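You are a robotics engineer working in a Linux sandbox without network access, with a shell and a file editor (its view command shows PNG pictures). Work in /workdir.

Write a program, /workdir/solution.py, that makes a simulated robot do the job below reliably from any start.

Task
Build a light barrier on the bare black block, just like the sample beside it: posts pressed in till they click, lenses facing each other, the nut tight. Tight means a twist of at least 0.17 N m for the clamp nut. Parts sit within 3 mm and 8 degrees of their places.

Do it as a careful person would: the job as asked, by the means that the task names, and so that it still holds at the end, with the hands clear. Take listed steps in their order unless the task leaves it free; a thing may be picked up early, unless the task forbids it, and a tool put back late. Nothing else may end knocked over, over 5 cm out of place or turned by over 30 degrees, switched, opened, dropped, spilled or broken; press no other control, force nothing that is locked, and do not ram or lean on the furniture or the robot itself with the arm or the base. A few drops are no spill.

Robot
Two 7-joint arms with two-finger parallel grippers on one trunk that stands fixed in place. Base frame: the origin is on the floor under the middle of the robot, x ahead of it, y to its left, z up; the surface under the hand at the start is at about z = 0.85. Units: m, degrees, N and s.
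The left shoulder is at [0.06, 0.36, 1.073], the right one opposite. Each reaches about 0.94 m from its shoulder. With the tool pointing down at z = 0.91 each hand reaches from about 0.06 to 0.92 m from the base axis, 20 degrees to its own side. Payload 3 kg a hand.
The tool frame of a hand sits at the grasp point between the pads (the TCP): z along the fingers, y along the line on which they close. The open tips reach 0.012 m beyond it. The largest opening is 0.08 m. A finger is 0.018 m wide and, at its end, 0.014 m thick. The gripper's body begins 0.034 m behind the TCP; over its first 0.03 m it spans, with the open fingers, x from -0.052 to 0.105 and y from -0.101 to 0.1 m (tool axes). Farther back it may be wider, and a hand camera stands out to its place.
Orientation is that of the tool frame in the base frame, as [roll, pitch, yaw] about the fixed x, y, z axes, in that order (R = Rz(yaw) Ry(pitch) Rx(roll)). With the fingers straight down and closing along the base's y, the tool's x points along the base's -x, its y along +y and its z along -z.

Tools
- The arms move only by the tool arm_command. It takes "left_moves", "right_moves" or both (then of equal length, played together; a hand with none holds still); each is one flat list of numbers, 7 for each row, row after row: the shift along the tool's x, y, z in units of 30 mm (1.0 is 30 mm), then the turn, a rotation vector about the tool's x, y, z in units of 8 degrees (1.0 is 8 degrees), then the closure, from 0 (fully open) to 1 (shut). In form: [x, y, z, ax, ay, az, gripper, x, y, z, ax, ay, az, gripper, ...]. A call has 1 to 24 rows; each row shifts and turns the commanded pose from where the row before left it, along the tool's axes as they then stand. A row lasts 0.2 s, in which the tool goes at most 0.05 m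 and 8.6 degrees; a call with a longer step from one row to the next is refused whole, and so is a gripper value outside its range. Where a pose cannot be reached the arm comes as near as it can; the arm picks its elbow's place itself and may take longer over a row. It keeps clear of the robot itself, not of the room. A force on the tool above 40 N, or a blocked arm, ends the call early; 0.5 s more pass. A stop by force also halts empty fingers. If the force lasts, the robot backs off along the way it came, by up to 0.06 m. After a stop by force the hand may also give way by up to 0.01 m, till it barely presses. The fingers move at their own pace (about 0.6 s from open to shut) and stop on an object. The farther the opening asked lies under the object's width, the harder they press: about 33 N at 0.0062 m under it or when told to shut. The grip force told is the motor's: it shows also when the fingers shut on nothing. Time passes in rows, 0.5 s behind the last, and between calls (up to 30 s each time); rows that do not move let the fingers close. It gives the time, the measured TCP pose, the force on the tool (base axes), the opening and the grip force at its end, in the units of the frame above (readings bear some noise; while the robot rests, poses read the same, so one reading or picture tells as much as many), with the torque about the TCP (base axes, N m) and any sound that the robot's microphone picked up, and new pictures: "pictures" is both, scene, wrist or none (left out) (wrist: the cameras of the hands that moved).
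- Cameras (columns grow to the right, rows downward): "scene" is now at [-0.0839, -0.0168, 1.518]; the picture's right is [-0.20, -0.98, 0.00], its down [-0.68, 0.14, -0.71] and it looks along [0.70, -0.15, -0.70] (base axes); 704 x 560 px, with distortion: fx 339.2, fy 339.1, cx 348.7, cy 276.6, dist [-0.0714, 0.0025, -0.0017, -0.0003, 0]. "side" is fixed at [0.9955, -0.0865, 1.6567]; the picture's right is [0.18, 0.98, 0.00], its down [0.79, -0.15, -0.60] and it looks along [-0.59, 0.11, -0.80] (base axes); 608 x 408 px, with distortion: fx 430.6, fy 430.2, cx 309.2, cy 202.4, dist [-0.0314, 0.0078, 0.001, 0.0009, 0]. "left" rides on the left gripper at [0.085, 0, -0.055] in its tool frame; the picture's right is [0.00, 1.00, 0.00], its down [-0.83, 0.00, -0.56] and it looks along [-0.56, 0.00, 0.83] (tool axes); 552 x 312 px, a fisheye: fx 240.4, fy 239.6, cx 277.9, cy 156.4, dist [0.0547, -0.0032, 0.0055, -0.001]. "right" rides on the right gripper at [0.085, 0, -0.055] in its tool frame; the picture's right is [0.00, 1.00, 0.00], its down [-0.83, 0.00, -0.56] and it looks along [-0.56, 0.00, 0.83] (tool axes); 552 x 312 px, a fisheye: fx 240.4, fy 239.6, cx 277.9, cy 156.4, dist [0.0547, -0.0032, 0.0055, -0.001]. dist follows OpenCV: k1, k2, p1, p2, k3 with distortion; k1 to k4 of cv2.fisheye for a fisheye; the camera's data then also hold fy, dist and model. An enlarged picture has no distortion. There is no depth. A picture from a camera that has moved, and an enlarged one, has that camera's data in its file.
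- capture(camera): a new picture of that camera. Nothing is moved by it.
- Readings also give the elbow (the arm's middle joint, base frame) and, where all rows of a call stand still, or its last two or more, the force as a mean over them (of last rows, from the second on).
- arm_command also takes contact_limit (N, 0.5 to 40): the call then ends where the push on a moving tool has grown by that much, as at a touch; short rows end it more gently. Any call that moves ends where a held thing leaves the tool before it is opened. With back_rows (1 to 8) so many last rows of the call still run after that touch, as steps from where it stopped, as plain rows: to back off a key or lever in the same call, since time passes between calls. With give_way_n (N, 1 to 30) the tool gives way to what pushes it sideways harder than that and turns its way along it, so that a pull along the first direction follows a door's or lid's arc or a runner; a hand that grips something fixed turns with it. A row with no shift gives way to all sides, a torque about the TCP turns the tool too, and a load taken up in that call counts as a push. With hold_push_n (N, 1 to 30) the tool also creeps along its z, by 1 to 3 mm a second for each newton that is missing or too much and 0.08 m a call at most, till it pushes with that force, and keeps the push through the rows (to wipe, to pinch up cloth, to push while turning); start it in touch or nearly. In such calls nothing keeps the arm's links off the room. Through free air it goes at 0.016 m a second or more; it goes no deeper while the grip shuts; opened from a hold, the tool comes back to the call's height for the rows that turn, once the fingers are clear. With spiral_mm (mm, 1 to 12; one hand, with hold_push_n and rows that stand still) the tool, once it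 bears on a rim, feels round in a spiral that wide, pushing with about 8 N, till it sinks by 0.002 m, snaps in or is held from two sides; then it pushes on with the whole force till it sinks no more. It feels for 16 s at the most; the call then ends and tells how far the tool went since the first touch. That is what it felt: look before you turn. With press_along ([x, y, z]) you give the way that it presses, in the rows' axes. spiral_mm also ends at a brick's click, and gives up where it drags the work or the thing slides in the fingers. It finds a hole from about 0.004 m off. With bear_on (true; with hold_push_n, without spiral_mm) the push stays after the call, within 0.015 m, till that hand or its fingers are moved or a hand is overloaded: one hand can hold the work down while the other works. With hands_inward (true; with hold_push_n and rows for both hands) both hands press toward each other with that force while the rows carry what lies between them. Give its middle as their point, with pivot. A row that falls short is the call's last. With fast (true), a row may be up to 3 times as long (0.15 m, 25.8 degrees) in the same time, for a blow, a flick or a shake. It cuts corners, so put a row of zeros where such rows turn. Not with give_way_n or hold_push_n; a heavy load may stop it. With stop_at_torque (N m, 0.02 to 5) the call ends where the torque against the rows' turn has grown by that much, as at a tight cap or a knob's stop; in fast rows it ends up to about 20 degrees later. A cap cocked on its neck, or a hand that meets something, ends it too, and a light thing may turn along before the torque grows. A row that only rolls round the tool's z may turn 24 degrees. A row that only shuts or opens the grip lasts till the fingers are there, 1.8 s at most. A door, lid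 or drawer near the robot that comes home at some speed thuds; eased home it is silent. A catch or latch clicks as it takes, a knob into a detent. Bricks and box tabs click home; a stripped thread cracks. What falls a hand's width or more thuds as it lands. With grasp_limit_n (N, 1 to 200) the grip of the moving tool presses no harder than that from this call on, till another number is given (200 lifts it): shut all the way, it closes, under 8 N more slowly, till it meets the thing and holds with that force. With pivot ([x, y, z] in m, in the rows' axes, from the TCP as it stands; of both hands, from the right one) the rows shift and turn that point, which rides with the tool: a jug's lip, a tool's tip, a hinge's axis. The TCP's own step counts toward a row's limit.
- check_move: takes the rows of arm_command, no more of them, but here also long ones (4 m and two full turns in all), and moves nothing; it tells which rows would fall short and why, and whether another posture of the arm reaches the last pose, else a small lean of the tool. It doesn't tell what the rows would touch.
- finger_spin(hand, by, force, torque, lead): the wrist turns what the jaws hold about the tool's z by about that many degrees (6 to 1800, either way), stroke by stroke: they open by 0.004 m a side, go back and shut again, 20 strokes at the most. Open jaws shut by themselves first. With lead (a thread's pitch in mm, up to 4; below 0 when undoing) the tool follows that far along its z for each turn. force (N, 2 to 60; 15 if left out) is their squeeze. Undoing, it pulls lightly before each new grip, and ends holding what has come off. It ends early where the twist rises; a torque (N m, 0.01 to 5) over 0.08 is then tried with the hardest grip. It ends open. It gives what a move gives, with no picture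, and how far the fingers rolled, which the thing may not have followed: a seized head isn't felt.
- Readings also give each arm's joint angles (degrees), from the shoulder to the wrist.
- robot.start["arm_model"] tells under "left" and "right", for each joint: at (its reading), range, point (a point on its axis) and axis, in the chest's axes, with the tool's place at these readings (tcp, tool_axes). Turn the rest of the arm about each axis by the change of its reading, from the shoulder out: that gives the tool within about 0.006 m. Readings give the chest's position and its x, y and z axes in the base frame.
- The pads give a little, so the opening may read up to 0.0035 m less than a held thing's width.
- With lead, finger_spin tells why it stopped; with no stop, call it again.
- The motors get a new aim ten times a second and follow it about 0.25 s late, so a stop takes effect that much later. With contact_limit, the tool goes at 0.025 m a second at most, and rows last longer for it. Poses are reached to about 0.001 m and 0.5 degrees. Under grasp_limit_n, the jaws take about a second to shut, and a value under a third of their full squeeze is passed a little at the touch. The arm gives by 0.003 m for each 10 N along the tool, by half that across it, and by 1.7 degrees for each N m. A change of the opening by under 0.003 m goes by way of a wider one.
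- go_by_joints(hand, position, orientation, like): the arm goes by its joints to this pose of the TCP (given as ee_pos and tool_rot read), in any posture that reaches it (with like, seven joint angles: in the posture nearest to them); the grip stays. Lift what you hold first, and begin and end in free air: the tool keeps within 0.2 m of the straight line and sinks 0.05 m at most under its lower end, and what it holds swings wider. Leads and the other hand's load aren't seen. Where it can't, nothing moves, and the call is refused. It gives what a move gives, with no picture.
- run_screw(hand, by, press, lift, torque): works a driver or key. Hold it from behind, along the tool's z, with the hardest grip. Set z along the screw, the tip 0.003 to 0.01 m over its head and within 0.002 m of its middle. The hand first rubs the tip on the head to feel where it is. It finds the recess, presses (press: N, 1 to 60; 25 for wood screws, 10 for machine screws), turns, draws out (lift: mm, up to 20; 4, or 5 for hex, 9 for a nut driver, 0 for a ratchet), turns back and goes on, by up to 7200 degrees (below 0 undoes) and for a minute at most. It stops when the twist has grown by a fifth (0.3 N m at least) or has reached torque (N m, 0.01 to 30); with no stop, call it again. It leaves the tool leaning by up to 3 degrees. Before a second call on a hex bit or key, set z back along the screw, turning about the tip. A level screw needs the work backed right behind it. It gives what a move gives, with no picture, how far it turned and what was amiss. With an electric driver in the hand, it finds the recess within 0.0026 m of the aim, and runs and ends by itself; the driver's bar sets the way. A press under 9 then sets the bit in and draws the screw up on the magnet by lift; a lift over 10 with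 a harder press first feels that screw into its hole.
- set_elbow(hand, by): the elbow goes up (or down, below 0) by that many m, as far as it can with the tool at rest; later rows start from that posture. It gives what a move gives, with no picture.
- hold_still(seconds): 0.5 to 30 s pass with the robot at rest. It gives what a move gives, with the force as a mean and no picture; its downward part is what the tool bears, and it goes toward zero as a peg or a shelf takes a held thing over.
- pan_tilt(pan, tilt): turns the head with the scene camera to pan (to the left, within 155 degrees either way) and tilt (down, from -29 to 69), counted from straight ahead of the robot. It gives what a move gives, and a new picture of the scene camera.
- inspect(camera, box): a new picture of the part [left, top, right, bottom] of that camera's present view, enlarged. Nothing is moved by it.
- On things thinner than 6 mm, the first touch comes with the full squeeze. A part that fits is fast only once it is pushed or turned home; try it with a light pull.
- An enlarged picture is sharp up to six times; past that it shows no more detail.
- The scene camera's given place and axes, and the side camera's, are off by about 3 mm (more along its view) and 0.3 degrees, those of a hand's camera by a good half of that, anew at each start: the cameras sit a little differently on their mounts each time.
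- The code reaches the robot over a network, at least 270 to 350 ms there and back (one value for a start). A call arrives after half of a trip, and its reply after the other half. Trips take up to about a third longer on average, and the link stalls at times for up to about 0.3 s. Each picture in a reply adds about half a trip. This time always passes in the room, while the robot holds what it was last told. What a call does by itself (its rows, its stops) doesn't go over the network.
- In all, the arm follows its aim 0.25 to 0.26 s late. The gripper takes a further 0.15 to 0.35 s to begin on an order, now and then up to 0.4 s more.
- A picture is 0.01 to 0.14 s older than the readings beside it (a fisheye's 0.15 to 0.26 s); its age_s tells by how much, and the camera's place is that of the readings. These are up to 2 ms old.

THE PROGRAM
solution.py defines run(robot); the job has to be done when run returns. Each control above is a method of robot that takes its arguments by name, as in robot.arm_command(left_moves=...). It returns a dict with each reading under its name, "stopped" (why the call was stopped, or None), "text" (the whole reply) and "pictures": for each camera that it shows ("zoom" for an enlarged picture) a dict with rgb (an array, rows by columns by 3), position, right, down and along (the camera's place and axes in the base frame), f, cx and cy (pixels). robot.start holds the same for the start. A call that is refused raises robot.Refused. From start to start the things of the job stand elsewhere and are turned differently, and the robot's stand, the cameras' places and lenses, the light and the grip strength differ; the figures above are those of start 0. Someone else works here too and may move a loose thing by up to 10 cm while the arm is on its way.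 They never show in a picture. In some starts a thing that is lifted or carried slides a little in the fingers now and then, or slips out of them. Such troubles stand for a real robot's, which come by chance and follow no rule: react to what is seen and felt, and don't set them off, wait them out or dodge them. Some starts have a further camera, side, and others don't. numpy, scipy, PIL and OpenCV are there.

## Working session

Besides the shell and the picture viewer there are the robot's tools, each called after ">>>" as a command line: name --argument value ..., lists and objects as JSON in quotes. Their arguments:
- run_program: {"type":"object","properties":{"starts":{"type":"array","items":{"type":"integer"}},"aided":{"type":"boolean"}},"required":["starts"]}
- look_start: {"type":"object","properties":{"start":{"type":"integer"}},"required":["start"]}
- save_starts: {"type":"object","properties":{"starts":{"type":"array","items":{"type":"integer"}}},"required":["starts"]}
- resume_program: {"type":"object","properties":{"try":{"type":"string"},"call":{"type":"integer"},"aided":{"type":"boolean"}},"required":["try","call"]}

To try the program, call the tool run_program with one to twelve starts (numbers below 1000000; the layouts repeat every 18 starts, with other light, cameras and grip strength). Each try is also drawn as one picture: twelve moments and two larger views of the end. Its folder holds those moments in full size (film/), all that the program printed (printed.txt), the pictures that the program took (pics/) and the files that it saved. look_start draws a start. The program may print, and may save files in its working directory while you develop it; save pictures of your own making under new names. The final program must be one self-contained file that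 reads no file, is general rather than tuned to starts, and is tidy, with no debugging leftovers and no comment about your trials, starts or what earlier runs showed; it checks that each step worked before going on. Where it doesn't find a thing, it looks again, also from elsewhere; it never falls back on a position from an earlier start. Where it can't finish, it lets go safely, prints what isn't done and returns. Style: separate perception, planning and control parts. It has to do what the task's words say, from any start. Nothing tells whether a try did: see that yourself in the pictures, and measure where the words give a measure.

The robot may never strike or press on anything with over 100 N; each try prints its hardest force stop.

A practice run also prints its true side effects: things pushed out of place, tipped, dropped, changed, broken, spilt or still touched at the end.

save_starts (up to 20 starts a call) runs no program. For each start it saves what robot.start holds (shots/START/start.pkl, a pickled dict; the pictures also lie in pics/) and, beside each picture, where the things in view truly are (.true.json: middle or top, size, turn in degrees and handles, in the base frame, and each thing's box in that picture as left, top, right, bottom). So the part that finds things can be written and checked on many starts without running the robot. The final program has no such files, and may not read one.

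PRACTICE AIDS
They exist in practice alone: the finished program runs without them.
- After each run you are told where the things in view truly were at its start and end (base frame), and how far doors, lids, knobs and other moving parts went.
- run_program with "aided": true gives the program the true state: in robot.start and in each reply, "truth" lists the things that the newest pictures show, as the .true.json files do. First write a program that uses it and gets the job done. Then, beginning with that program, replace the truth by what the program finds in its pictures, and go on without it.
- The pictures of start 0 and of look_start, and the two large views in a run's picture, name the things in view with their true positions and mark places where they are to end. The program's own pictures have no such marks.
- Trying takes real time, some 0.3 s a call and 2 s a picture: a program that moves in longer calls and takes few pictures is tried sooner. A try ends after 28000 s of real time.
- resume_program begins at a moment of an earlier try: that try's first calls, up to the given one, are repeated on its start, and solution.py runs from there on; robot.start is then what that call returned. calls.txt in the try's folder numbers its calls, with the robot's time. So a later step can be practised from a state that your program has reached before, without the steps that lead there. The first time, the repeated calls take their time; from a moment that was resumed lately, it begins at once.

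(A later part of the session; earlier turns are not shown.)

```bash
cd /workdir && sed -n 1,420p src/b_see.py
```

```text
# ======================================================================================
# Perception
# ======================================================================================

# For each colour: its hue, the spread of that hue, and the mix of red, green and blue
# that sets it off against the table, the block and the other parts.
COLOURS = {
    'red': (0, 18, (1, -1, 0)),
    'blue': (224, 16, (-0.5, -0.5, 1)),
    'green': (143, 18, (-1, 1, 0)),
    'yellow': (46, 17, (1, 0, -1)),
    'brass': (44, 17, (1, 0, -1)),
}


def table_colour(rgb):
    """The colour of the table, which is the bright, dull stuff that fills most pictures."""
    pixels = rgb[::3, ::3].reshape(-1, 3).astype(np.float32)
    pixels = pixels[(pixels.min(1) > 0.55 * pixels.max(1)) & (pixels.max(1) < 252)]
    if len(pixels) < 100:
        return np.full(3, 200.0)
    light = pixels.mean(1)
    low, high = np.percentile(light, [72, 92])
    return np.median(pixels[(light >= low) & (light <= high)], 0)


class Picture:
    """An enlarged picture, scaled so that the table is white, with its camera's pose."""

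    def __init__(self, data, camera, white):
        self.rgb = data['rgb'].astype(np.float32) / np.float32(white)
        self.camera = camera
        self.focal = data['f']
        self.middle = np.array([data['cx'], data['cy']])
        self.shape = self.rgb.shape[:2]
        self.hsv = cv2.cvtColor(cv2.GaussianBlur(self.rgb, (0, 0), 0.7), cv2.COLOR_RGB2HSV)
        self.hidden = np.zeros(self.shape, np.uint8)    # where things stand in the way of a fit
        self._tones = {}

    @property
    def eye(self):
        return self.camera[:3, 3]

    def pixels(self, points):
        """The pixels of points that are given in the camera's frame."""
        return self.middle + self.focal * points[..., :2] / np.maximum(points[..., 2:], 5.0)

    def project(self, points):
        return self.pixels(carry(inv(self.camera), points))

    def on_level(self, pixel, height):
        """The point at this height that the pixel shows."""
        ray = self.camera[:3, :3] @ np.append((np.asarray(pixel) - self.middle) / self.focal, 1)
        return self.eye + ray * (height - self.eye[2]) / min(ray[2], -1e-3)

    def scale(self, point):
        """Pixels to the millimetre at this point."""
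        return self.focal / max(carry(inv(self.camera), point)[2], 5.0)

    def shows(self, pixels, border=3):
        return np.all((pixels > border) & (pixels < np.array(self.shape[::-1]) - 1 - border), -1)

    def tone(self, colour):
        """How strong a colour is, pixel by pixel. 'slate' is the faint blue of the holder."""
        if colour == 'slate':
            return np.clip(5 * cv2.GaussianBlur(self.tone('blue'), (0, 0), 1.0), -0.1, 0.5)
        if colour not in self._tones:
            mix = (1 / 3, 1 / 3, 1 / 3) if colour == 'light' else COLOURS[colour][2]
            self._tones[colour] = cv2.GaussianBlur(self.rgb @ np.float32(mix), (0, 0), 0.8)
        return self._tones[colour]

    def mask(self, colour):
        hue, spread, _ = COLOURS[colour]
        return ((np.abs(wrap(self.hsv[..., 0] - hue)) < spread) & (self.hsv[..., 1] > 0.24)
                & (self.tone(colour) > 0.11)).astype(np.uint8)

    def cover(self, bodies, margin=0):
        """A mask of what convex bodies, given by their corners, cover in the picture."""
        covered = np.zeros(self.shape, np.uint8)
        for corners in bodies:
            hull = cv2.convexHull(np.clip(self.project(corners), -9999, 9999).astype(np.int32))
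            cv2.fillConvexPoly(covered, hull, 1)
            if margin:
                cv2.polylines(covered, [hull], True, 1, int(2 * margin) + 1)
        return covered

    def trace(self, edges, width):
        """A mask of straight edges, given by their ends."""
        traced = np.zeros(self.shape, np.uint8)
        cv2.polylines(traced, np.clip(self.project(edges), -9999, 9999).astype(np.int32), False, 1, int(width))
        return traced

    def mean(self, layer, points):
        """The mean of a layer over those of the points that the picture shows, or None."""
        pixels = self.project(points)
        pixels = pixels[self.shows(pixels, 1)]
        return float(sample(layer, pixels).mean()) if len(pixels) else None


class Camera:
    """Takes enlarged pictures, and keeps what has been learnt of the camera's errors."""

    def __init__(self, robot, name):
        self.robot, self.name = robot, name
        self.full_view = robot.start['pictures'][name]
        self.whites = []
        self.shift = np.zeros(3)        # from its given place to its true one
        self.correction = np.eye(4)     # of its given pose, in its own frame

    @staticmethod
    def given_pose(data):
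        pose = frame(*1000 * np.array(data['position']))
        pose[:3, :3] = Rotation.from_matrix(np.transpose([data['right'], data['down'], data['along']])).as_matrix()
        return pose

    def enlarge(self, low, high, shows_table):
        limits = self.full_view['rgb'].shape[1::-1]
        box = [int(edge) for corner in (low, high) for edge in np.clip(corner, 0, limits)]
        data = self.robot.inspect(camera=self.name, box=box)['pictures']['zoom']
        if shows_table or not self.whites:
            self.whites.append(table_colour(data['rgb']))
        pose = frame(*self.shift) @ self.given_pose(data) @ self.correction
        return Picture(data, pose, np.median(self.whites, 0))

    def overview(self, area):
        """A picture of an area of the table from a camera that stands still."""
        view = self.full_view
        corners = carry(inv(self.given_pose(view)), grid(*area, (TABLE, TABLE + 60)))
        pixels = view['f'] * corners[:, :2] / corners[:, 2:] + [view['cx'], view['cy']]
        return self.enlarge(pixels.min(0), pixels.max(0), True)

    def close_up(self, point, radius):
        """A picture round a point, given in its own frame, from a hand's fisheye camera."""
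        view = self.full_view
        size = np.array(view['rgb'].shape[1::-1])
        aside = max(norm(point[:2]), 1e-6)
        angle = np.arctan2(aside, point[2])
        middle = view['f'] * angle * (1 + 0.05 * angle ** 2) * point[:2] / aside + [view['cx'], view['cy']]
        half = np.clip(view['f'] * np.arctan(radius / norm(point)), 46, size[1] / 2)
        middle = np.clip(middle, half, size - half)
        return self.enlarge(middle - half, middle + half, radius >= 60)


def sample(layer, pixels):
    return map_coordinates(layer, [pixels[..., 1], pixels[..., 0]], np.float32, 1, 'nearest')


def disc(diameter):
    return cv2.getStructuringElement(cv2.MORPH_ELLIPSE, (2 * max(int(diameter / 2), 1) + 1,) * 2)


# ---- Fitting outlines to edges ---------------------------------------------------------

def along_polygon(corners, spacing, shortest=0.0):
    """Points along a closed polygon, away from its corners, and its directions there."""
    points, directions = [], []
    for start, end in zip(corners, np.roll(corners, -1, 0)):
        length = norm(end - start)
        if length > shortest:
            count = max(int(length / spacing), 1)
            shares = (np.arange(count) + 1) / (count + 1)
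            points.append(start + shares[:, None] * (end - start))
            directions.append(np.tile((end - start) / length, (count, 1)))
    return np.concatenate(points), np.concatenate(directions)


def silhouette(corners, spacing=1.5):
    """The outline of a convex body, as a function of its pose in the camera's frame."""
    def outline(seen):
        points = carry(seen, corners)
        flat = (1000 * points[:, :2] / points[:, 2:]).astype(np.float32)
        hull = cv2.convexHull(flat, clockwise=True, returnPoints=False).ravel()
        return along_polygon(corners[hull], spacing, 2.5)
    return outline


def rectangle(x, y, z, length, width):
    return np.array([[x + length / 2 * i, y + width / 2 * j, z] for i, j in ((1, 1), (-1, 1), (-1, -1), (1, -1))])


def joined(outlines):
    return tuple(map(np.concatenate, zip(*outlines)))


def block_outline(_seen):
    """The outer edges of the white rims and of the steel collars."""
    shapes = [rectangle(*rim) for rim in RIMS] + [ring(*place, COLLAR_TOP, 6.35, 14) for place in (STUD, PIN)]
    return joined(along_polygon(shape, 2.5) for shape in shapes)


def plate_outline(_seen):
    """The top of the holder's plate."""
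    length, width, height = HOLDER[1] - HOLDER[0]
    return along_polygon(rectangle(0, 0, height, length - 0.6, width - 0.6), 2)


def holder_outline(seen):
    """The dark holder against the table, and the edges where its rims meet walls that show."""
    plate, plate_directions = silhouette(bevelled(HOLDER[1] - HOLDER[0], (0.5, 0.5, 0.5)), 2)(seen)
    points, directions = joined(along_polygon(rectangle(*rim), 1.5) for rim in HOLDER_RIMS)
    sight = inv(seen)[:3, 3] - points
    shown = np.cross(sight, directions)[:, 2] > 0.12 * norm(sight, axis=1)
    return joined([(plate, -plate_directions), (points[shown], directions[shown])])


def find_edges(picture, colour, points, directions, span):
    """Searches across an outline, given in the camera's frame, for the step into `colour`.

    Returns the edges' pixels, the normals, which points are in view and which found an edge.
    """
    pixels = picture.pixels(points)
    along = picture.pixels(points + 0.1 * directions) - pixels
    inward = along[:, ::-1] * [1, -1] / np.maximum(norm(along, axis=1, keepdims=True), 1e-9)
    reach = max(span * picture.focal / np.median(points[:, 2]), 1.5)
    offsets = np.arange(-reach - 1.5, reach + 1.51, 0.5)
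    profile = sample(picture.tone(colour), pixels[:, None] + offsets[:, None] * inward[:, None])
    steps = profile[:, 4:] - profile[:, :-4]
    strongest = steps.max(1, keepdims=True)
    peaks = (steps[:, 1:-1] >= np.maximum(steps[:, :-2], steps[:, 2:])) & (steps[:, 1:-1] > 0.6 * strongest)
    best = np.where(peaks, np.abs(offsets[3:-3]), np.inf).argmin(1) + 1
    before, peak, after = (steps[np.arange(len(best)), best + i] for i in (-1, 0, 1))
    shift = offsets[2:-2][best] + 0.25 * (before - after) / np.minimum(before - 2 * peak + after, -1e-6)
    in_view = picture.shows(pixels) & (sample(picture.hidden, pixels) < 0.1)
    found = in_view & peaks.any(1) & (peak > 0.035)
    return pixels + np.where(found, shift, 0)[:, None] * inward, inward, in_view, found


@dataclass
class Fit:
    values: np.ndarray
    matched: int            # outline points that lie on an edge
    share: float            # their share of those in view
    pose: np.ndarray = None


def fit_outline(pictures, colour, outline, seen_as, leeway, spans, hints=None):
    """Finds the values for which `outline`, at the poses seen_as(values, picture), meets the edges.

    `leeway` is how far each value is expected to lie from zero; `spans` are the distances over
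    which edges are sought, round by round. With `hints`, a pose for each picture, the first round
    seeks them there.
    """
    leeway = np.array(leeway, float)
    values = np.zeros(len(leeway))
    for span in spans:
        matches, in_view = [], 0
        for index, picture in enumerate(pictures):
            seen = inv(picture.camera) @ hints[index] if hints else seen_as(values, picture)
            points, directions = outline(seen)
            edges, normals, visible, found = find_edges(
                picture, colour, carry(seen, points), directions @ seen[:3, :3].T, span)
            matches.append((picture, points[found], edges[found], normals[found]))
            in_view += visible.sum()

        def misses(trial):
            gaps = []
            for picture, points, edges, normals in matches:
                placed = carry(seen_as(trial, picture), points)
                gaps.append(((picture.pixels(placed) - edges) * normals).sum(1) * placed[:, 2] / picture.focal)
            return np.concatenate(gaps)

        gaps = misses(values)
        slopes = np.stack([(misses(values + 0.01 * step) - gaps) / 0.01 for step in np.diag(leeway)], 1)
        change = np.zeros(len(leeway))
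        for softness in np.array([3, 2, 1.5, 1, 1, 1]) * max(0.12 * span, 0.12):
            weighted = slopes.T / (1 + ((gaps + slopes @ change) / softness) ** 2) / 0.5 ** 2
            change = -np.linalg.solve(weighted @ slopes + np.eye(len(leeway)), weighted @ gaps + values / leeway)
        values, hints = values + change * leeway, None
    tolerance = max(0.4, 0.8 / pictures[0].focal * seen_as(values, pictures[0])[2, 3])
    matched = int((np.abs(misses(values)) < tolerance).sum())
    return Fit(values, matched, matched / max(in_view, 1))


# How far a fit may shift a thing along x, y and z, and turn it about z, y and x.
SLIDING, ANY_WAY = (4, 4, 0.01, 6, 0.01, 0.01), (2, 2, 2, 4, 4, 4)
SCREWING, BETWEEN_PADS = (0.2, 0.2, 4, 0.01, 0.01, 0.01), (2, 0.4, 2, 0.5, 4, 0.5)


def fit_pose(pictures, colour, outline, guess, pivot, leeway, spans):
    """Fits a thing's pose by shifting and turning the guess in the frame `pivot`."""
    local = inv(pivot) @ guess

    def pose(values):
        return pivot @ frame(*values) @ local

    fit = fit_outline(pictures, colour, outline, lambda values, picture: inv(picture.camera) @ pose(values),
                      leeway, spans)
    fit.pose = pose(np.where(np.array(leeway) > 0.01, fit.values, 0))
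    return fit


def fit_block(pictures, guess, spans=(4, 2.5, 1.2, 0.7)):
    return fit_pose(pictures, 'light', block_outline, guess, guess, SLIDING, spans)


def fit_holder(picture, guess):
    rough = fit_pose([picture], 'slate', plate_outline, guess, guess, SLIDING, (6, 4, 2.5, 1.5)).pose
    return fit_pose([picture], 'light', holder_outline, rough, rough, SLIDING, (1.2, 0.7))


def fit_part(pictures, part, guess, leeway=SLIDING, spans=(2.5, 1.2, 0.7)):
    if part is NUT:     # its outline does not tell its turn
        leeway = (*leeway[:3], 0.01, *leeway[4:])
    return fit_pose(pictures, part.colour, silhouette(part.corners), guess, frame(*part.middle(guess)), leeway, spans)


def fit_held(picture, part, tool, guess):
    """Fits the pose of a part in the fingers, where it can only slide and swing."""
    outline = silhouette(part.hull if part is NUT else part.corners)
    fits = [fit_pose([picture], part.colour, outline, tool @ frame(pitch=swing) @ inv(tool) @ guess,
                     tool, BETWEEN_PADS, (5, 3, 1.5, 0.7)) for swing in (0, -15, 15, -30, 30)]
    return max(fits, key=lambda fit: fit.share + 0.08 * (fit is fits[0]))


def fit_camera_mount(pictures, blocks):
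    """How a hand's camera really sits, from views of the block and the pose that each alone gives it.

    The fit's pose is the correction, in the camera's frame.
    """
    def seen_as(values, picture):
        return inv(picture.camera @ frame(*values[:6])) @ blocks[0] @ frame(*values[6:8], yaw=values[8])

    fit = fit_outline(pictures, 'light', block_outline, seen_as,
                      (1.5, 1.5, 1.5, 0.15, 0.15, 0.15, 8, 8, 3), (8, 2, 1, 0.7), blocks)
    fit.pose = frame(*fit.values[:6])
    return fit


# ---- Searching the table for the block, the sample and the holder -----------------------

def search_pattern(picture, groups, area, avoid=()):
    """The pose on the table, within `area`, at which the picture fits a pattern best, and its score.

    Each group is (layer, points): the layer should be 1 at these points of the thing. The score
    is the geometric mean over the groups. Poses that stand near those in `avoid` are left out.
    """
    step, border = 3.0, 30
    xs, ys = (np.arange(low - border * step, high + border * step, step) for low, high in area)
    plane = np.stack([*np.meshgrid(xs, ys, indexing='ij'), np.zeros((len(xs), len(ys)))], -1)
    flattened = []
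    for layer, points in groups:
        pixels = picture.project(plane + [0, 0, TABLE + points[:, 2].mean()])
        flattened.append(sample(layer, pixels) * picture.shows(pixels, 0))
    inner = plane[border:-border, border:-border]
    allowed = np.ones(inner.shape[:2], np.float32)
    for other in avoid:
        allowed *= norm(inner[..., :2] - other[:2, 3], axis=-1) > 55
    best = (-1.0, None)
    for yaw in range(0, 360, 5):
        score = allowed.copy()
        for flat, (_, points) in zip(flattened, groups):
            cells = np.round(carry(frame(yaw=yaw), points)[:, :2] / step).astype(int) + border
            score *= sum(flat[i:i + len(inner), j:j + inner.shape[1]] for i, j in cells) / len(cells) + 0.02
        cell = np.unravel_index(score.argmax(), score.shape)
        if score[cell] > best[0]:
            best = (score[cell], frame(*inner[cell][:2], TABLE, yaw))
    return best[1], best[0] ** (1 / len(groups))


def area_scale(picture, area):
    return picture.scale([*np.mean(area, 1), TABLE])


def top_points(part, seat):
    x, y, z = part.corners.max(0)
    return carry(seat, grid(np.linspace(-0.6 * x, 0.6 * x, 4), (-y / 2, y / 2), [z]))


def search_block(picture, area, mounted=(), avoid=()):
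    """Looks for a black block with white rims that bears the `mounted` (part, seat) pairs."""
    scale = area_scale(picture, area)
    light = picture.tone('light')
    ground = cv2.morphologyEx(light, cv2.MORPH_OPEN, disc(6 * scale))
    ridges = cv2.dilate(np.clip((light - ground) / 0.25, 0, 1), disc(3 * scale))
    black = np.clip((0.62 - cv2.blur(light, disc(3 * scale).shape)) / 0.15, 0, 1)
    bare = np.concatenate([grid(np.linspace(-59, 59, 9), [0, 37], [28]), grid([-59, 59], [-34, -18, 18], [28]),
                           grid([] if mounted else [-20, 0, 20], [20], [28]).reshape(-1, 3),
                           grid([] if mounted else [-30, -10], [-18], [28]).reshape(-1, 3)])
    groups = [(black, bare)] * 2
    for x, y, z, length, width in RIMS[1:] if mounted else RIMS:
        groups.append((ridges, along_polygon(rectangle(x, y, z, length - 2, width - 2), 5.5)[0]))
    for part, seat in mounted:
        if part is not POST:
            colour = picture.mask('red') | picture.mask('blue') if part in HEADS else picture.mask(part.colour)
            groups.append((cv2.dilate(colour, disc(3 * scale)), top_points(part, seat)))
    return search_pattern(picture, groups, area, avoid)


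def locate_block(picture, area, mounted, avoid):
    """Searches for the block and fits it. Its sockets alone look the same from the other side."""
    rough, _ = search_block(picture, area, mounted, avoid)
    turned = rough @ frame(y=2 * SOCKETS[0][1], yaw=180)
    return max((fit_block([picture], pose) for pose in (rough, turned)), key=lambda fit: fit.matched)


def search_sample(picture, area):
    return search_block(picture, area, CLAMP + tuple(zip(HEADS, HEAD_SEATS)))


def read_heads(picture, sample_pose):
    """Which head the sample bears on each post, or None if that does not show."""
    heads = []
    for seat in HEAD_SEATS:
        shares = {head: picture.mean(picture.mask(head.colour), top_points(head, sample_pose @ seat)) or 0
                  for head in HEADS}
        heads += [head for head, share in shares.items() if share > 0.4]
    return heads if len(heads) == len(set(heads)) == 2 else None


def read_sample(picture, rough):
    """The sample's exact pose and its (part, seat) pairs in the order of building, or None."""
    heads = read_heads(picture, rough)
    if heads is None:
        return None
    fits = [fit_part([picture], head, rough @ seat, spans=(5, 2.5, 1.2, 0.7)) for head, seat in zip(heads, HEAD_SEATS)]
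    first, second = (fit.pose[:2, 3] for fit in fits)
    yaw = np.degrees(np.arctan2(*(second - first)[::-1]))
    pose = frame(*(first + second) / 2, TABLE, yaw) @ frame(y=-SOCKETS[0][1])
```

```bash
cd /workdir && sed -n 420,670p src/b_see.py
```

```text
    pose = frame(*(first + second) / 2, TABLE, yaw) @ frame(y=-SOCKETS[0][1])
    amplifier = fit_part([picture], AMPLIFIER, pose @ AMPLIFIER_SEAT, (1, 1, 0.01, 1, 0.01, 0.01)).pose
    facing = turn_by_marks([picture], AMPLIFIER, [amplifier, amplifier @ frame(yaw=180)])
    if facing is None or min(fit.share for fit in fits) < 0.4 or abs(norm(second - first) - 80) > 3:
        return None
    seat = AMPLIFIER_SEAT if facing is amplifier else AMPLIFIER_SEAT @ frame(yaw=180)
    return pose, [(AMPLIFIER, seat), *CLAMP[1:], *zip((POST, POST), POST_SEATS), *zip(heads, HEAD_SEATS)]


def search_holder(picture, area, avoid=()):
    """Looks for a slate-grey plate of the holder's size."""
    tint = cv2.blur(picture.tone('blue'), disc(3 * area_scale(picture, area)).shape)
    slate = np.clip((tint - 0.01) / 0.05, 0, 1) * (picture.hsv[..., 1] < 0.27) * (picture.tone('light') < 0.95)
    other = 1 - np.clip((tint - 0.01) / 0.05, 0, 1)
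    groups = [(slate, grid([-41, -3, 3, 41], [-9, 0, 9], [8]))]
    for side in (-1, 1):
        groups += [(slate, grid(np.linspace(-42, 42, 9), [19 * side], [8])),
                   (other, grid(np.linspace(-40, 40, 9), [27 * side], [8])),
                   (other, grid([50 * side], np.linspace(-18, 18, 5), [8]))]
    return search_pattern(picture, groups, area, avoid)


def find_bare_table(picture, things, movable):
    """Points among the `things` with plain table round them, once the `movable` bodies are gone."""
    hull = cv2.convexHull(np.float32([pose[:2, 3] for pose in things]))
    spots = grid(*(np.arange(*span, 12) for span in WORK_AREA), [TABLE])
    spots = spots[[cv2.pointPolygonTest(hull, tuple(spot[:2]), True) > -30 for spot in spots]]
    scale = area_scale(picture, WORK_AREA)
    light = cv2.morphologyEx(picture.tone('light'), cv2.MORPH_CLOSE, disc(9 * scale))
    plain = (light > 0.55) & (picture.mask('yellow') == 0) | (picture.cover(movable, 12 * scale) > 0)
    surroundings = np.concatenate([ring(0, 0, 0, radius) for radius in (8, 17, 26, 35)])
    return spots[sample(plain.astype(np.float32), picture.project(spots[:, None] + surroundings)).mean(1) > 0.97]


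def find_clutter(picture, block, known):
    """Points on the cables and on the controller near the block. The `known` bodies are neither."""
    scale = area_scale(picture, WORK_AREA)
    free = 1 - picture.cover(known, 6 * scale)
    hue, saturation, _ = picture.hsv.transpose(2, 0, 1)
    panel = (np.abs(hue - 205) < 25) * (saturation > 0.25) * (picture.tone('light') > 0.15) * free
    panel = cv2.morphologyEx(cv2.morphologyEx(panel, cv2.MORPH_CLOSE, disc(20 * scale)), cv2.MORPH_OPEN, disc(30 * scale))
    clutter = []
    for mask, step, heights in ((picture.mask('yellow') * free, 4, [7]), (panel, 12, np.arange(10, 135, 12))):
        spots = grid(*(np.arange(*span, step) for span in around(block[:3, 3], KIT_REACH + 110)), [TABLE + 3])
        pixels = picture.project(spots)
        spots = spots[(sample(mask, pixels) > 0.5) & picture.shows(pixels)]
        clutter += [spots + [0, 0, height - 3] for height in heights]
    return np.concatenate(clutter)


# ---- Finding the coloured parts, however they lie ------------------------------------------

COMPASS = ring(0, 0, 0, 1, 24)[:, :2]
RANDOM = np.random.default_rng(0)


def match_blob(picture, part, extents):
    """The upright pose on the table whose outline reaches as far each way as a blob, and the misfit."""
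    height = TABLE + part.centre[2]
    place = picture.on_level(2 * COMPASS.T @ extents / len(COMPASS), height)
    best = (None, np.inf)
    for yaw in np.arange(0, part.period, 3.0):
        gaps = extents - (picture.project(carry(frame(*place[:2], TABLE, yaw), part.corners)) @ COMPASS.T).max(0)
        shift = 2 * COMPASS.T @ gaps / len(COMPASS)
        misfit = np.sqrt(np.mean((gaps - COMPASS @ shift) ** 2)) / picture.scale(place)
        if misfit < best[1]:
            best = (frame(*picture.on_level(picture.project(place) + shift, height)[:2], TABLE, yaw), misfit)
    return best


@dataclass
class Sighting:
    picture: Picture
    extents: np.ndarray     # how far the part's blob reaches each way of the compass
    pose: np.ndarray        # where the part would stand if it stood upright on the table


def find_part(picture, part, near, reach, taken, ruled_out):
    """A sighting of a part within `reach` of the point `near`, or None.

    It does not lie within the convex bodies in `taken`, nor by the points in `ruled_out`.
    """
    scale = picture.scale(near)
    mask = cv2.morphologyEx(picture.mask(part.colour), cv2.MORPH_CLOSE, disc(1.5 * scale))
    mask *= 1 - picture.cover(taken, 1 + 1.5 * scale)
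    if part in (AMPLIFIER, NUT):    # the cables are yellow too, but thin
        mask = cv2.morphologyEx(mask, cv2.MORPH_OPEN, disc(7 * scale))
    longest, thinnest = 2 * norm(part.corners - part.centre, axis=1).max(), np.ptp(part.corners, axis=0).min()
    best = (None, 5.0)
    for contour in cv2.findContours(mask, cv2.RETR_EXTERNAL, cv2.CHAIN_APPROX_NONE)[0]:
        blob = contour[:, 0]
        if len(blob) < 30 * scale or not picture.shows(blob, 0).all():
            continue
        extents = (blob @ COMPASS.T).max(0) + 0.3
        pose, misfit = match_blob(picture, part, extents)
        widths = (extents + np.roll(extents, len(COMPASS) // 2)) / picture.scale(part.middle(pose))
        distance = norm(pose[:2, 3] - near[:2])
        if (0.6 * longest < widths.max() < 1.35 * longest and widths.min() > 0.7 * thinnest and distance < reach
                and norm(ruled_out[:, :2] - pose[:2, 3], axis=1).min(initial=99) > 35
                and misfit + distance / 250 < best[1]):
            best = (Sighting(picture, extents, pose), misfit + distance / 250)
    return best[0]


def climb(score, poses, shift, turn, hops=(), brood=40):
    """Tries random small moves, and the given hops, on each pose and keeps the best.

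    Returns the poses and their scores, the best first.
    """
    sizes = RANDOM.uniform(0.1, 1, (len(poses) * brood, 1))
    shifts, turns = sizes * RANDOM.normal(size=(2, len(sizes), 3))
    moves = frames(shifts * shift, Rotation.from_rotvec(turns * turn, degrees=True)).reshape(-1, brood, 4, 4)
    moves[:, :len(hops) + 1] = [np.eye(4), *hops]
    trials = poses[:, None] @ moves
    scores = score(trials.reshape(-1, 4, 4)).reshape(-1, brood)
    order = np.argsort(-scores.max(1))
    return trials[order, scores.argmax(1)[order]], scores.max(1)[order]


def pixels_for(picture, poses, points):
    """The pixels of a thing's points, for each of many poses of it."""
    seen = (inv(picture.camera) @ poses).astype(np.float32)
    return picture.pixels(np.float32(points) @ seen[:, :3, :3].transpose(0, 2, 1) + seen[:, None, :3, 3])


def triangulate(sightings, part):
    """The point where the lines of sight to a part's blobs meet."""
    system, wanted = 1e-3 * np.eye(3), 1e-3 * part.middle(sightings[-1].pose)
    for sighting in sightings:
        ray = part.middle(sighting.pose) - sighting.picture.eye
        across = np.eye(3) - np.outer(ray, ray) / (ray @ ray)
        system, wanted = system + across, wanted + across @ sighting.picture.eye
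    return np.linalg.solve(system, wanted)


def locate_part(sightings, part):
    """Fits a part, but for the symmetry of its outline, to two or more sightings."""
    pictures = [sighting.picture for sighting in sightings]
    middle = triangulate(sightings, part)

    def score(poses):
        total = 0
        for sighting in sightings:
            extents = (pixels_for(sighting.picture, poses, part.corners - part.centre) @ COMPASS.T).max(1)
            gaps = (sighting.extents - extents) / sighting.picture.scale(middle)
            total = total - (np.log1p(gaps ** 2) * np.where(gaps > 0, 1, 0.5)).mean(1)
        return total

    flat = [frame(*middle, yaw) @ face for face in FACES[:5] for yaw in range(0, 180, 6)]
    poses = np.concatenate([flat, frames(np.tile(middle, (1500, 1)), Rotation.from_quat(RANDOM.normal(size=(1500, 4))))])
    poses = poses[np.argsort(-score(poses))]
    for count, shift, turn in ((30, 1.5, 8),) * 3 + ((10, 0.5, 3),) * 4:
        poses, _ = climb(score, poses[:count], shift, turn)
    fits = [fit_part(pictures, part, pose @ frame(*-part.centre), ANY_WAY) for pose in poses[:3]]
    return max(fits, key=lambda fit: fit.share)


def mark_evidence(picture, part, pose, radius):
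    """1 where a round mark shows at this pose, -1 where the face is bare there, 0 where it is out of sight."""
    sight = carry(inv(pose), picture.eye)
    spot = np.concatenate([ring(0, 0, 0, share * radius, 12) for share in (0.3, 0.6)])
    inside, outside = (picture.project(carry(pose, points)) for points in (spot, ring(0, 0, 0, radius + 1.5)))
    coloured = picture.mask(part.colour)
    face = outside[sample(coloured, outside) > 0.9]
    if len(face) < 5 or sample(picture.hidden, inside).any():
        return 0.0
    light = picture.tone('light')
    odd = (sample(coloured, inside) < 0.5) | (np.abs(sample(light, inside) / np.median(sample(light, face)) - 1) > 0.17)
    return float(np.clip((odd.mean() - 0.45) / 0.3, -1, 1) * np.clip((sight[2] / norm(sight) - 0.15) / 0.15, 0, 1))


def support_evidence(part, pose):
    """Speaks for a pose that rests on the table or at the level of the block, and against one under the table."""
    height = carry(pose, part.hull)[:, 2].min() - TABLE
    return -2 if height < -2.5 else int(min(abs(height), abs(height - BLOCK[1, 2])) < 2)


def turn_by_marks(pictures, part, poses):
    """Of several poses with the same outline, the one that the part's marks show, or None."""
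    evidence = [support_evidence(part, pose) + sum(mark_evidence(picture, part, pose @ mark, radius)
                                                   for picture in pictures for mark, radius in part.marks)
                for pose in poses]
    second, best = np.argsort(evidence)[-2:]
    return poses[best] if evidence[best] - evidence[second] > 0.9 else None


# ---- Finding a clear post by its faint edges ------------------------------------------------

POST_EDGES = np.concatenate([edges_of(column(0, 0, 26, 11.6, 15.6, -26)), edges_of(column(0, 0, 35, 7.6, 7.6, 26))])
POST_HOPS = [frame(yaw=90), frame(roll=180), frame(yaw=90, roll=180), *(frame(z=z) for z in (-18, -9, 9, 18)),
             frame(x=12), frame(x=-12), frame(y=16), frame(y=-16)]


def faint_lines(picture):
    """At each pixel, the strength of a faint line and twice the angle of its normal, as a vector."""
    light = cv2.GaussianBlur(picture.rgb.mean(2), (0, 0), 1.2)
    xx, yy, xy = (cv2.Sobel(light, cv2.CV_32F, *order, scale=0.25) for order in ((2, 0), (0, 2), (1, 1)))
    coloured = np.uint8((picture.hsv[..., 1] > 0.35) & (picture.hsv[..., 2] > 0.3))
    plain = (cv2.morphologyEx(picture.tone('light'), cv2.MORPH_GRADIENT, disc(9)) < 0.33) & (cv2.dilate(coloured, disc(5)) == 0)
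    lines = cv2.GaussianBlur(np.dstack([xx - yy, 2 * xy]) * ((xx + yy) * plain)[..., None], (0, 0), 1.5)
    strength = norm(lines, axis=2) + 1e-12
    noise = 15 * np.median(np.abs(xx + yy)[plain]) ** 2 + 1e-9
    weight = np.log1p(np.minimum(strength / noise, 40)) / strength * plain * (picture.hidden == 0)
    return np.float32(lines * weight[..., None])


def edge_score(pictures, lines, near, blur, edges, spacing):
    """A function that tells for many poses how well the edges of a post would lie on faint lines."""
    layers = []
    for picture, layer in zip(pictures, lines):
        scale = picture.scale(near)
        layer = (cv2.GaussianBlur(layer, (0, 0), max(blur * scale, 0.5))
                 - cv2.GaussianBlur(layer, (0, 0), (3 * blur + 4) * scale))
        layer[[0, -1]] = layer[:, [0, -1]] = 0
        layers.append((layer[..., 0] + 1j * layer[..., 1]) / scale)
    counts = np.maximum(np.round(norm(edges[:, 1] - edges[:, 0], axis=1) / spacing).astype(int), 1)
    owner = np.repeat(np.arange(len(edges)), counts)
    shares = np.concatenate([(np.arange(count) + 0.5) / count for count in counts])

    def score(poses):
        total = 0
        for picture, layer in zip(pictures, layers):
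            ends = (pixels_for(picture, poses, edges.reshape(-1, 3)) @ [1, 1j]).reshape(len(poses), -1, 2)
            runs = ends[..., 1] - ends[..., 0]
            pixels = ends[:, owner, 0] + runs[:, owner] * shares + (0.5 + 0.5j)
            found = layer[np.clip(pixels.imag, 0, len(layer) - 1).astype(int),
                          np.clip(pixels.real, 0, layer.shape[1] - 1).astype(int)]
            total = total - (found * (np.conj(runs ** 2) / (abs(runs) + 1e-6) / counts)[:, owner]).real.sum(1)
        return total / len(pictures) * (poses[:, 2, 3] - 26 * np.abs(poses[:, 2, 2]) > TABLE - 3)
    return score


def locate_post(pictures, near, reach, count=40000):
    """The pose of a post that lies, leans or stands within `reach` of a point, and how clearly it shows."""
    lines = [faint_lines(picture) for picture in pictures]
    kinds = RANDOM.integers(0, 5, count)    # twice on the table; lying higher up; standing; leaning
    tilts = np.select([kinds < 3, kinds == 3], [90, 0], RANDOM.uniform(25, 90, count))
    levels = RANDOM.choice([0, 8, 28, 28, 37], count) * np.select([kinds < 2, kinds < 4], [0, 1], RANDOM.random(count))
    heights = TABLE + levels + 26 * np.cos(np.radians(tilts)) + 7 * np.sin(np.radians(tilts))
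    angles = np.column_stack([RANDOM.choice([0, 90], count), tilts, RANDOM.uniform(0, 360, count)])
    poses = frames(np.column_stack([near[:2] + RANDOM.uniform(-reach, reach, (count, 2)), heights]),
                   Rotation.from_euler('zyz', angles, degrees=True))
    long_edges = POST_EDGES[norm(POST_EDGES[:, 1] - POST_EDGES[:, 0], axis=1) > 30]
    poses = poses[np.argsort(-edge_score(pictures, lines, near, 4, long_edges, 10)(poses))]
    for blur, kept, rounds in ((3, 300, 2), (1.5, 150, 5), (0.7, 50, 8), (0.25, 12, 15)):
        score = edge_score(pictures, lines, near, blur, POST_EDGES, max(3 * blur, 2))
        for _ in range(rounds):
            poses, scores = climb(score, poses[:kept], blur * np.array([1.5, 1.5, 3]), blur * np.array([3, 3, 10]), POST_HOPS)
    return poses[0] @ frame(*-POST.centre), scores[0]
```

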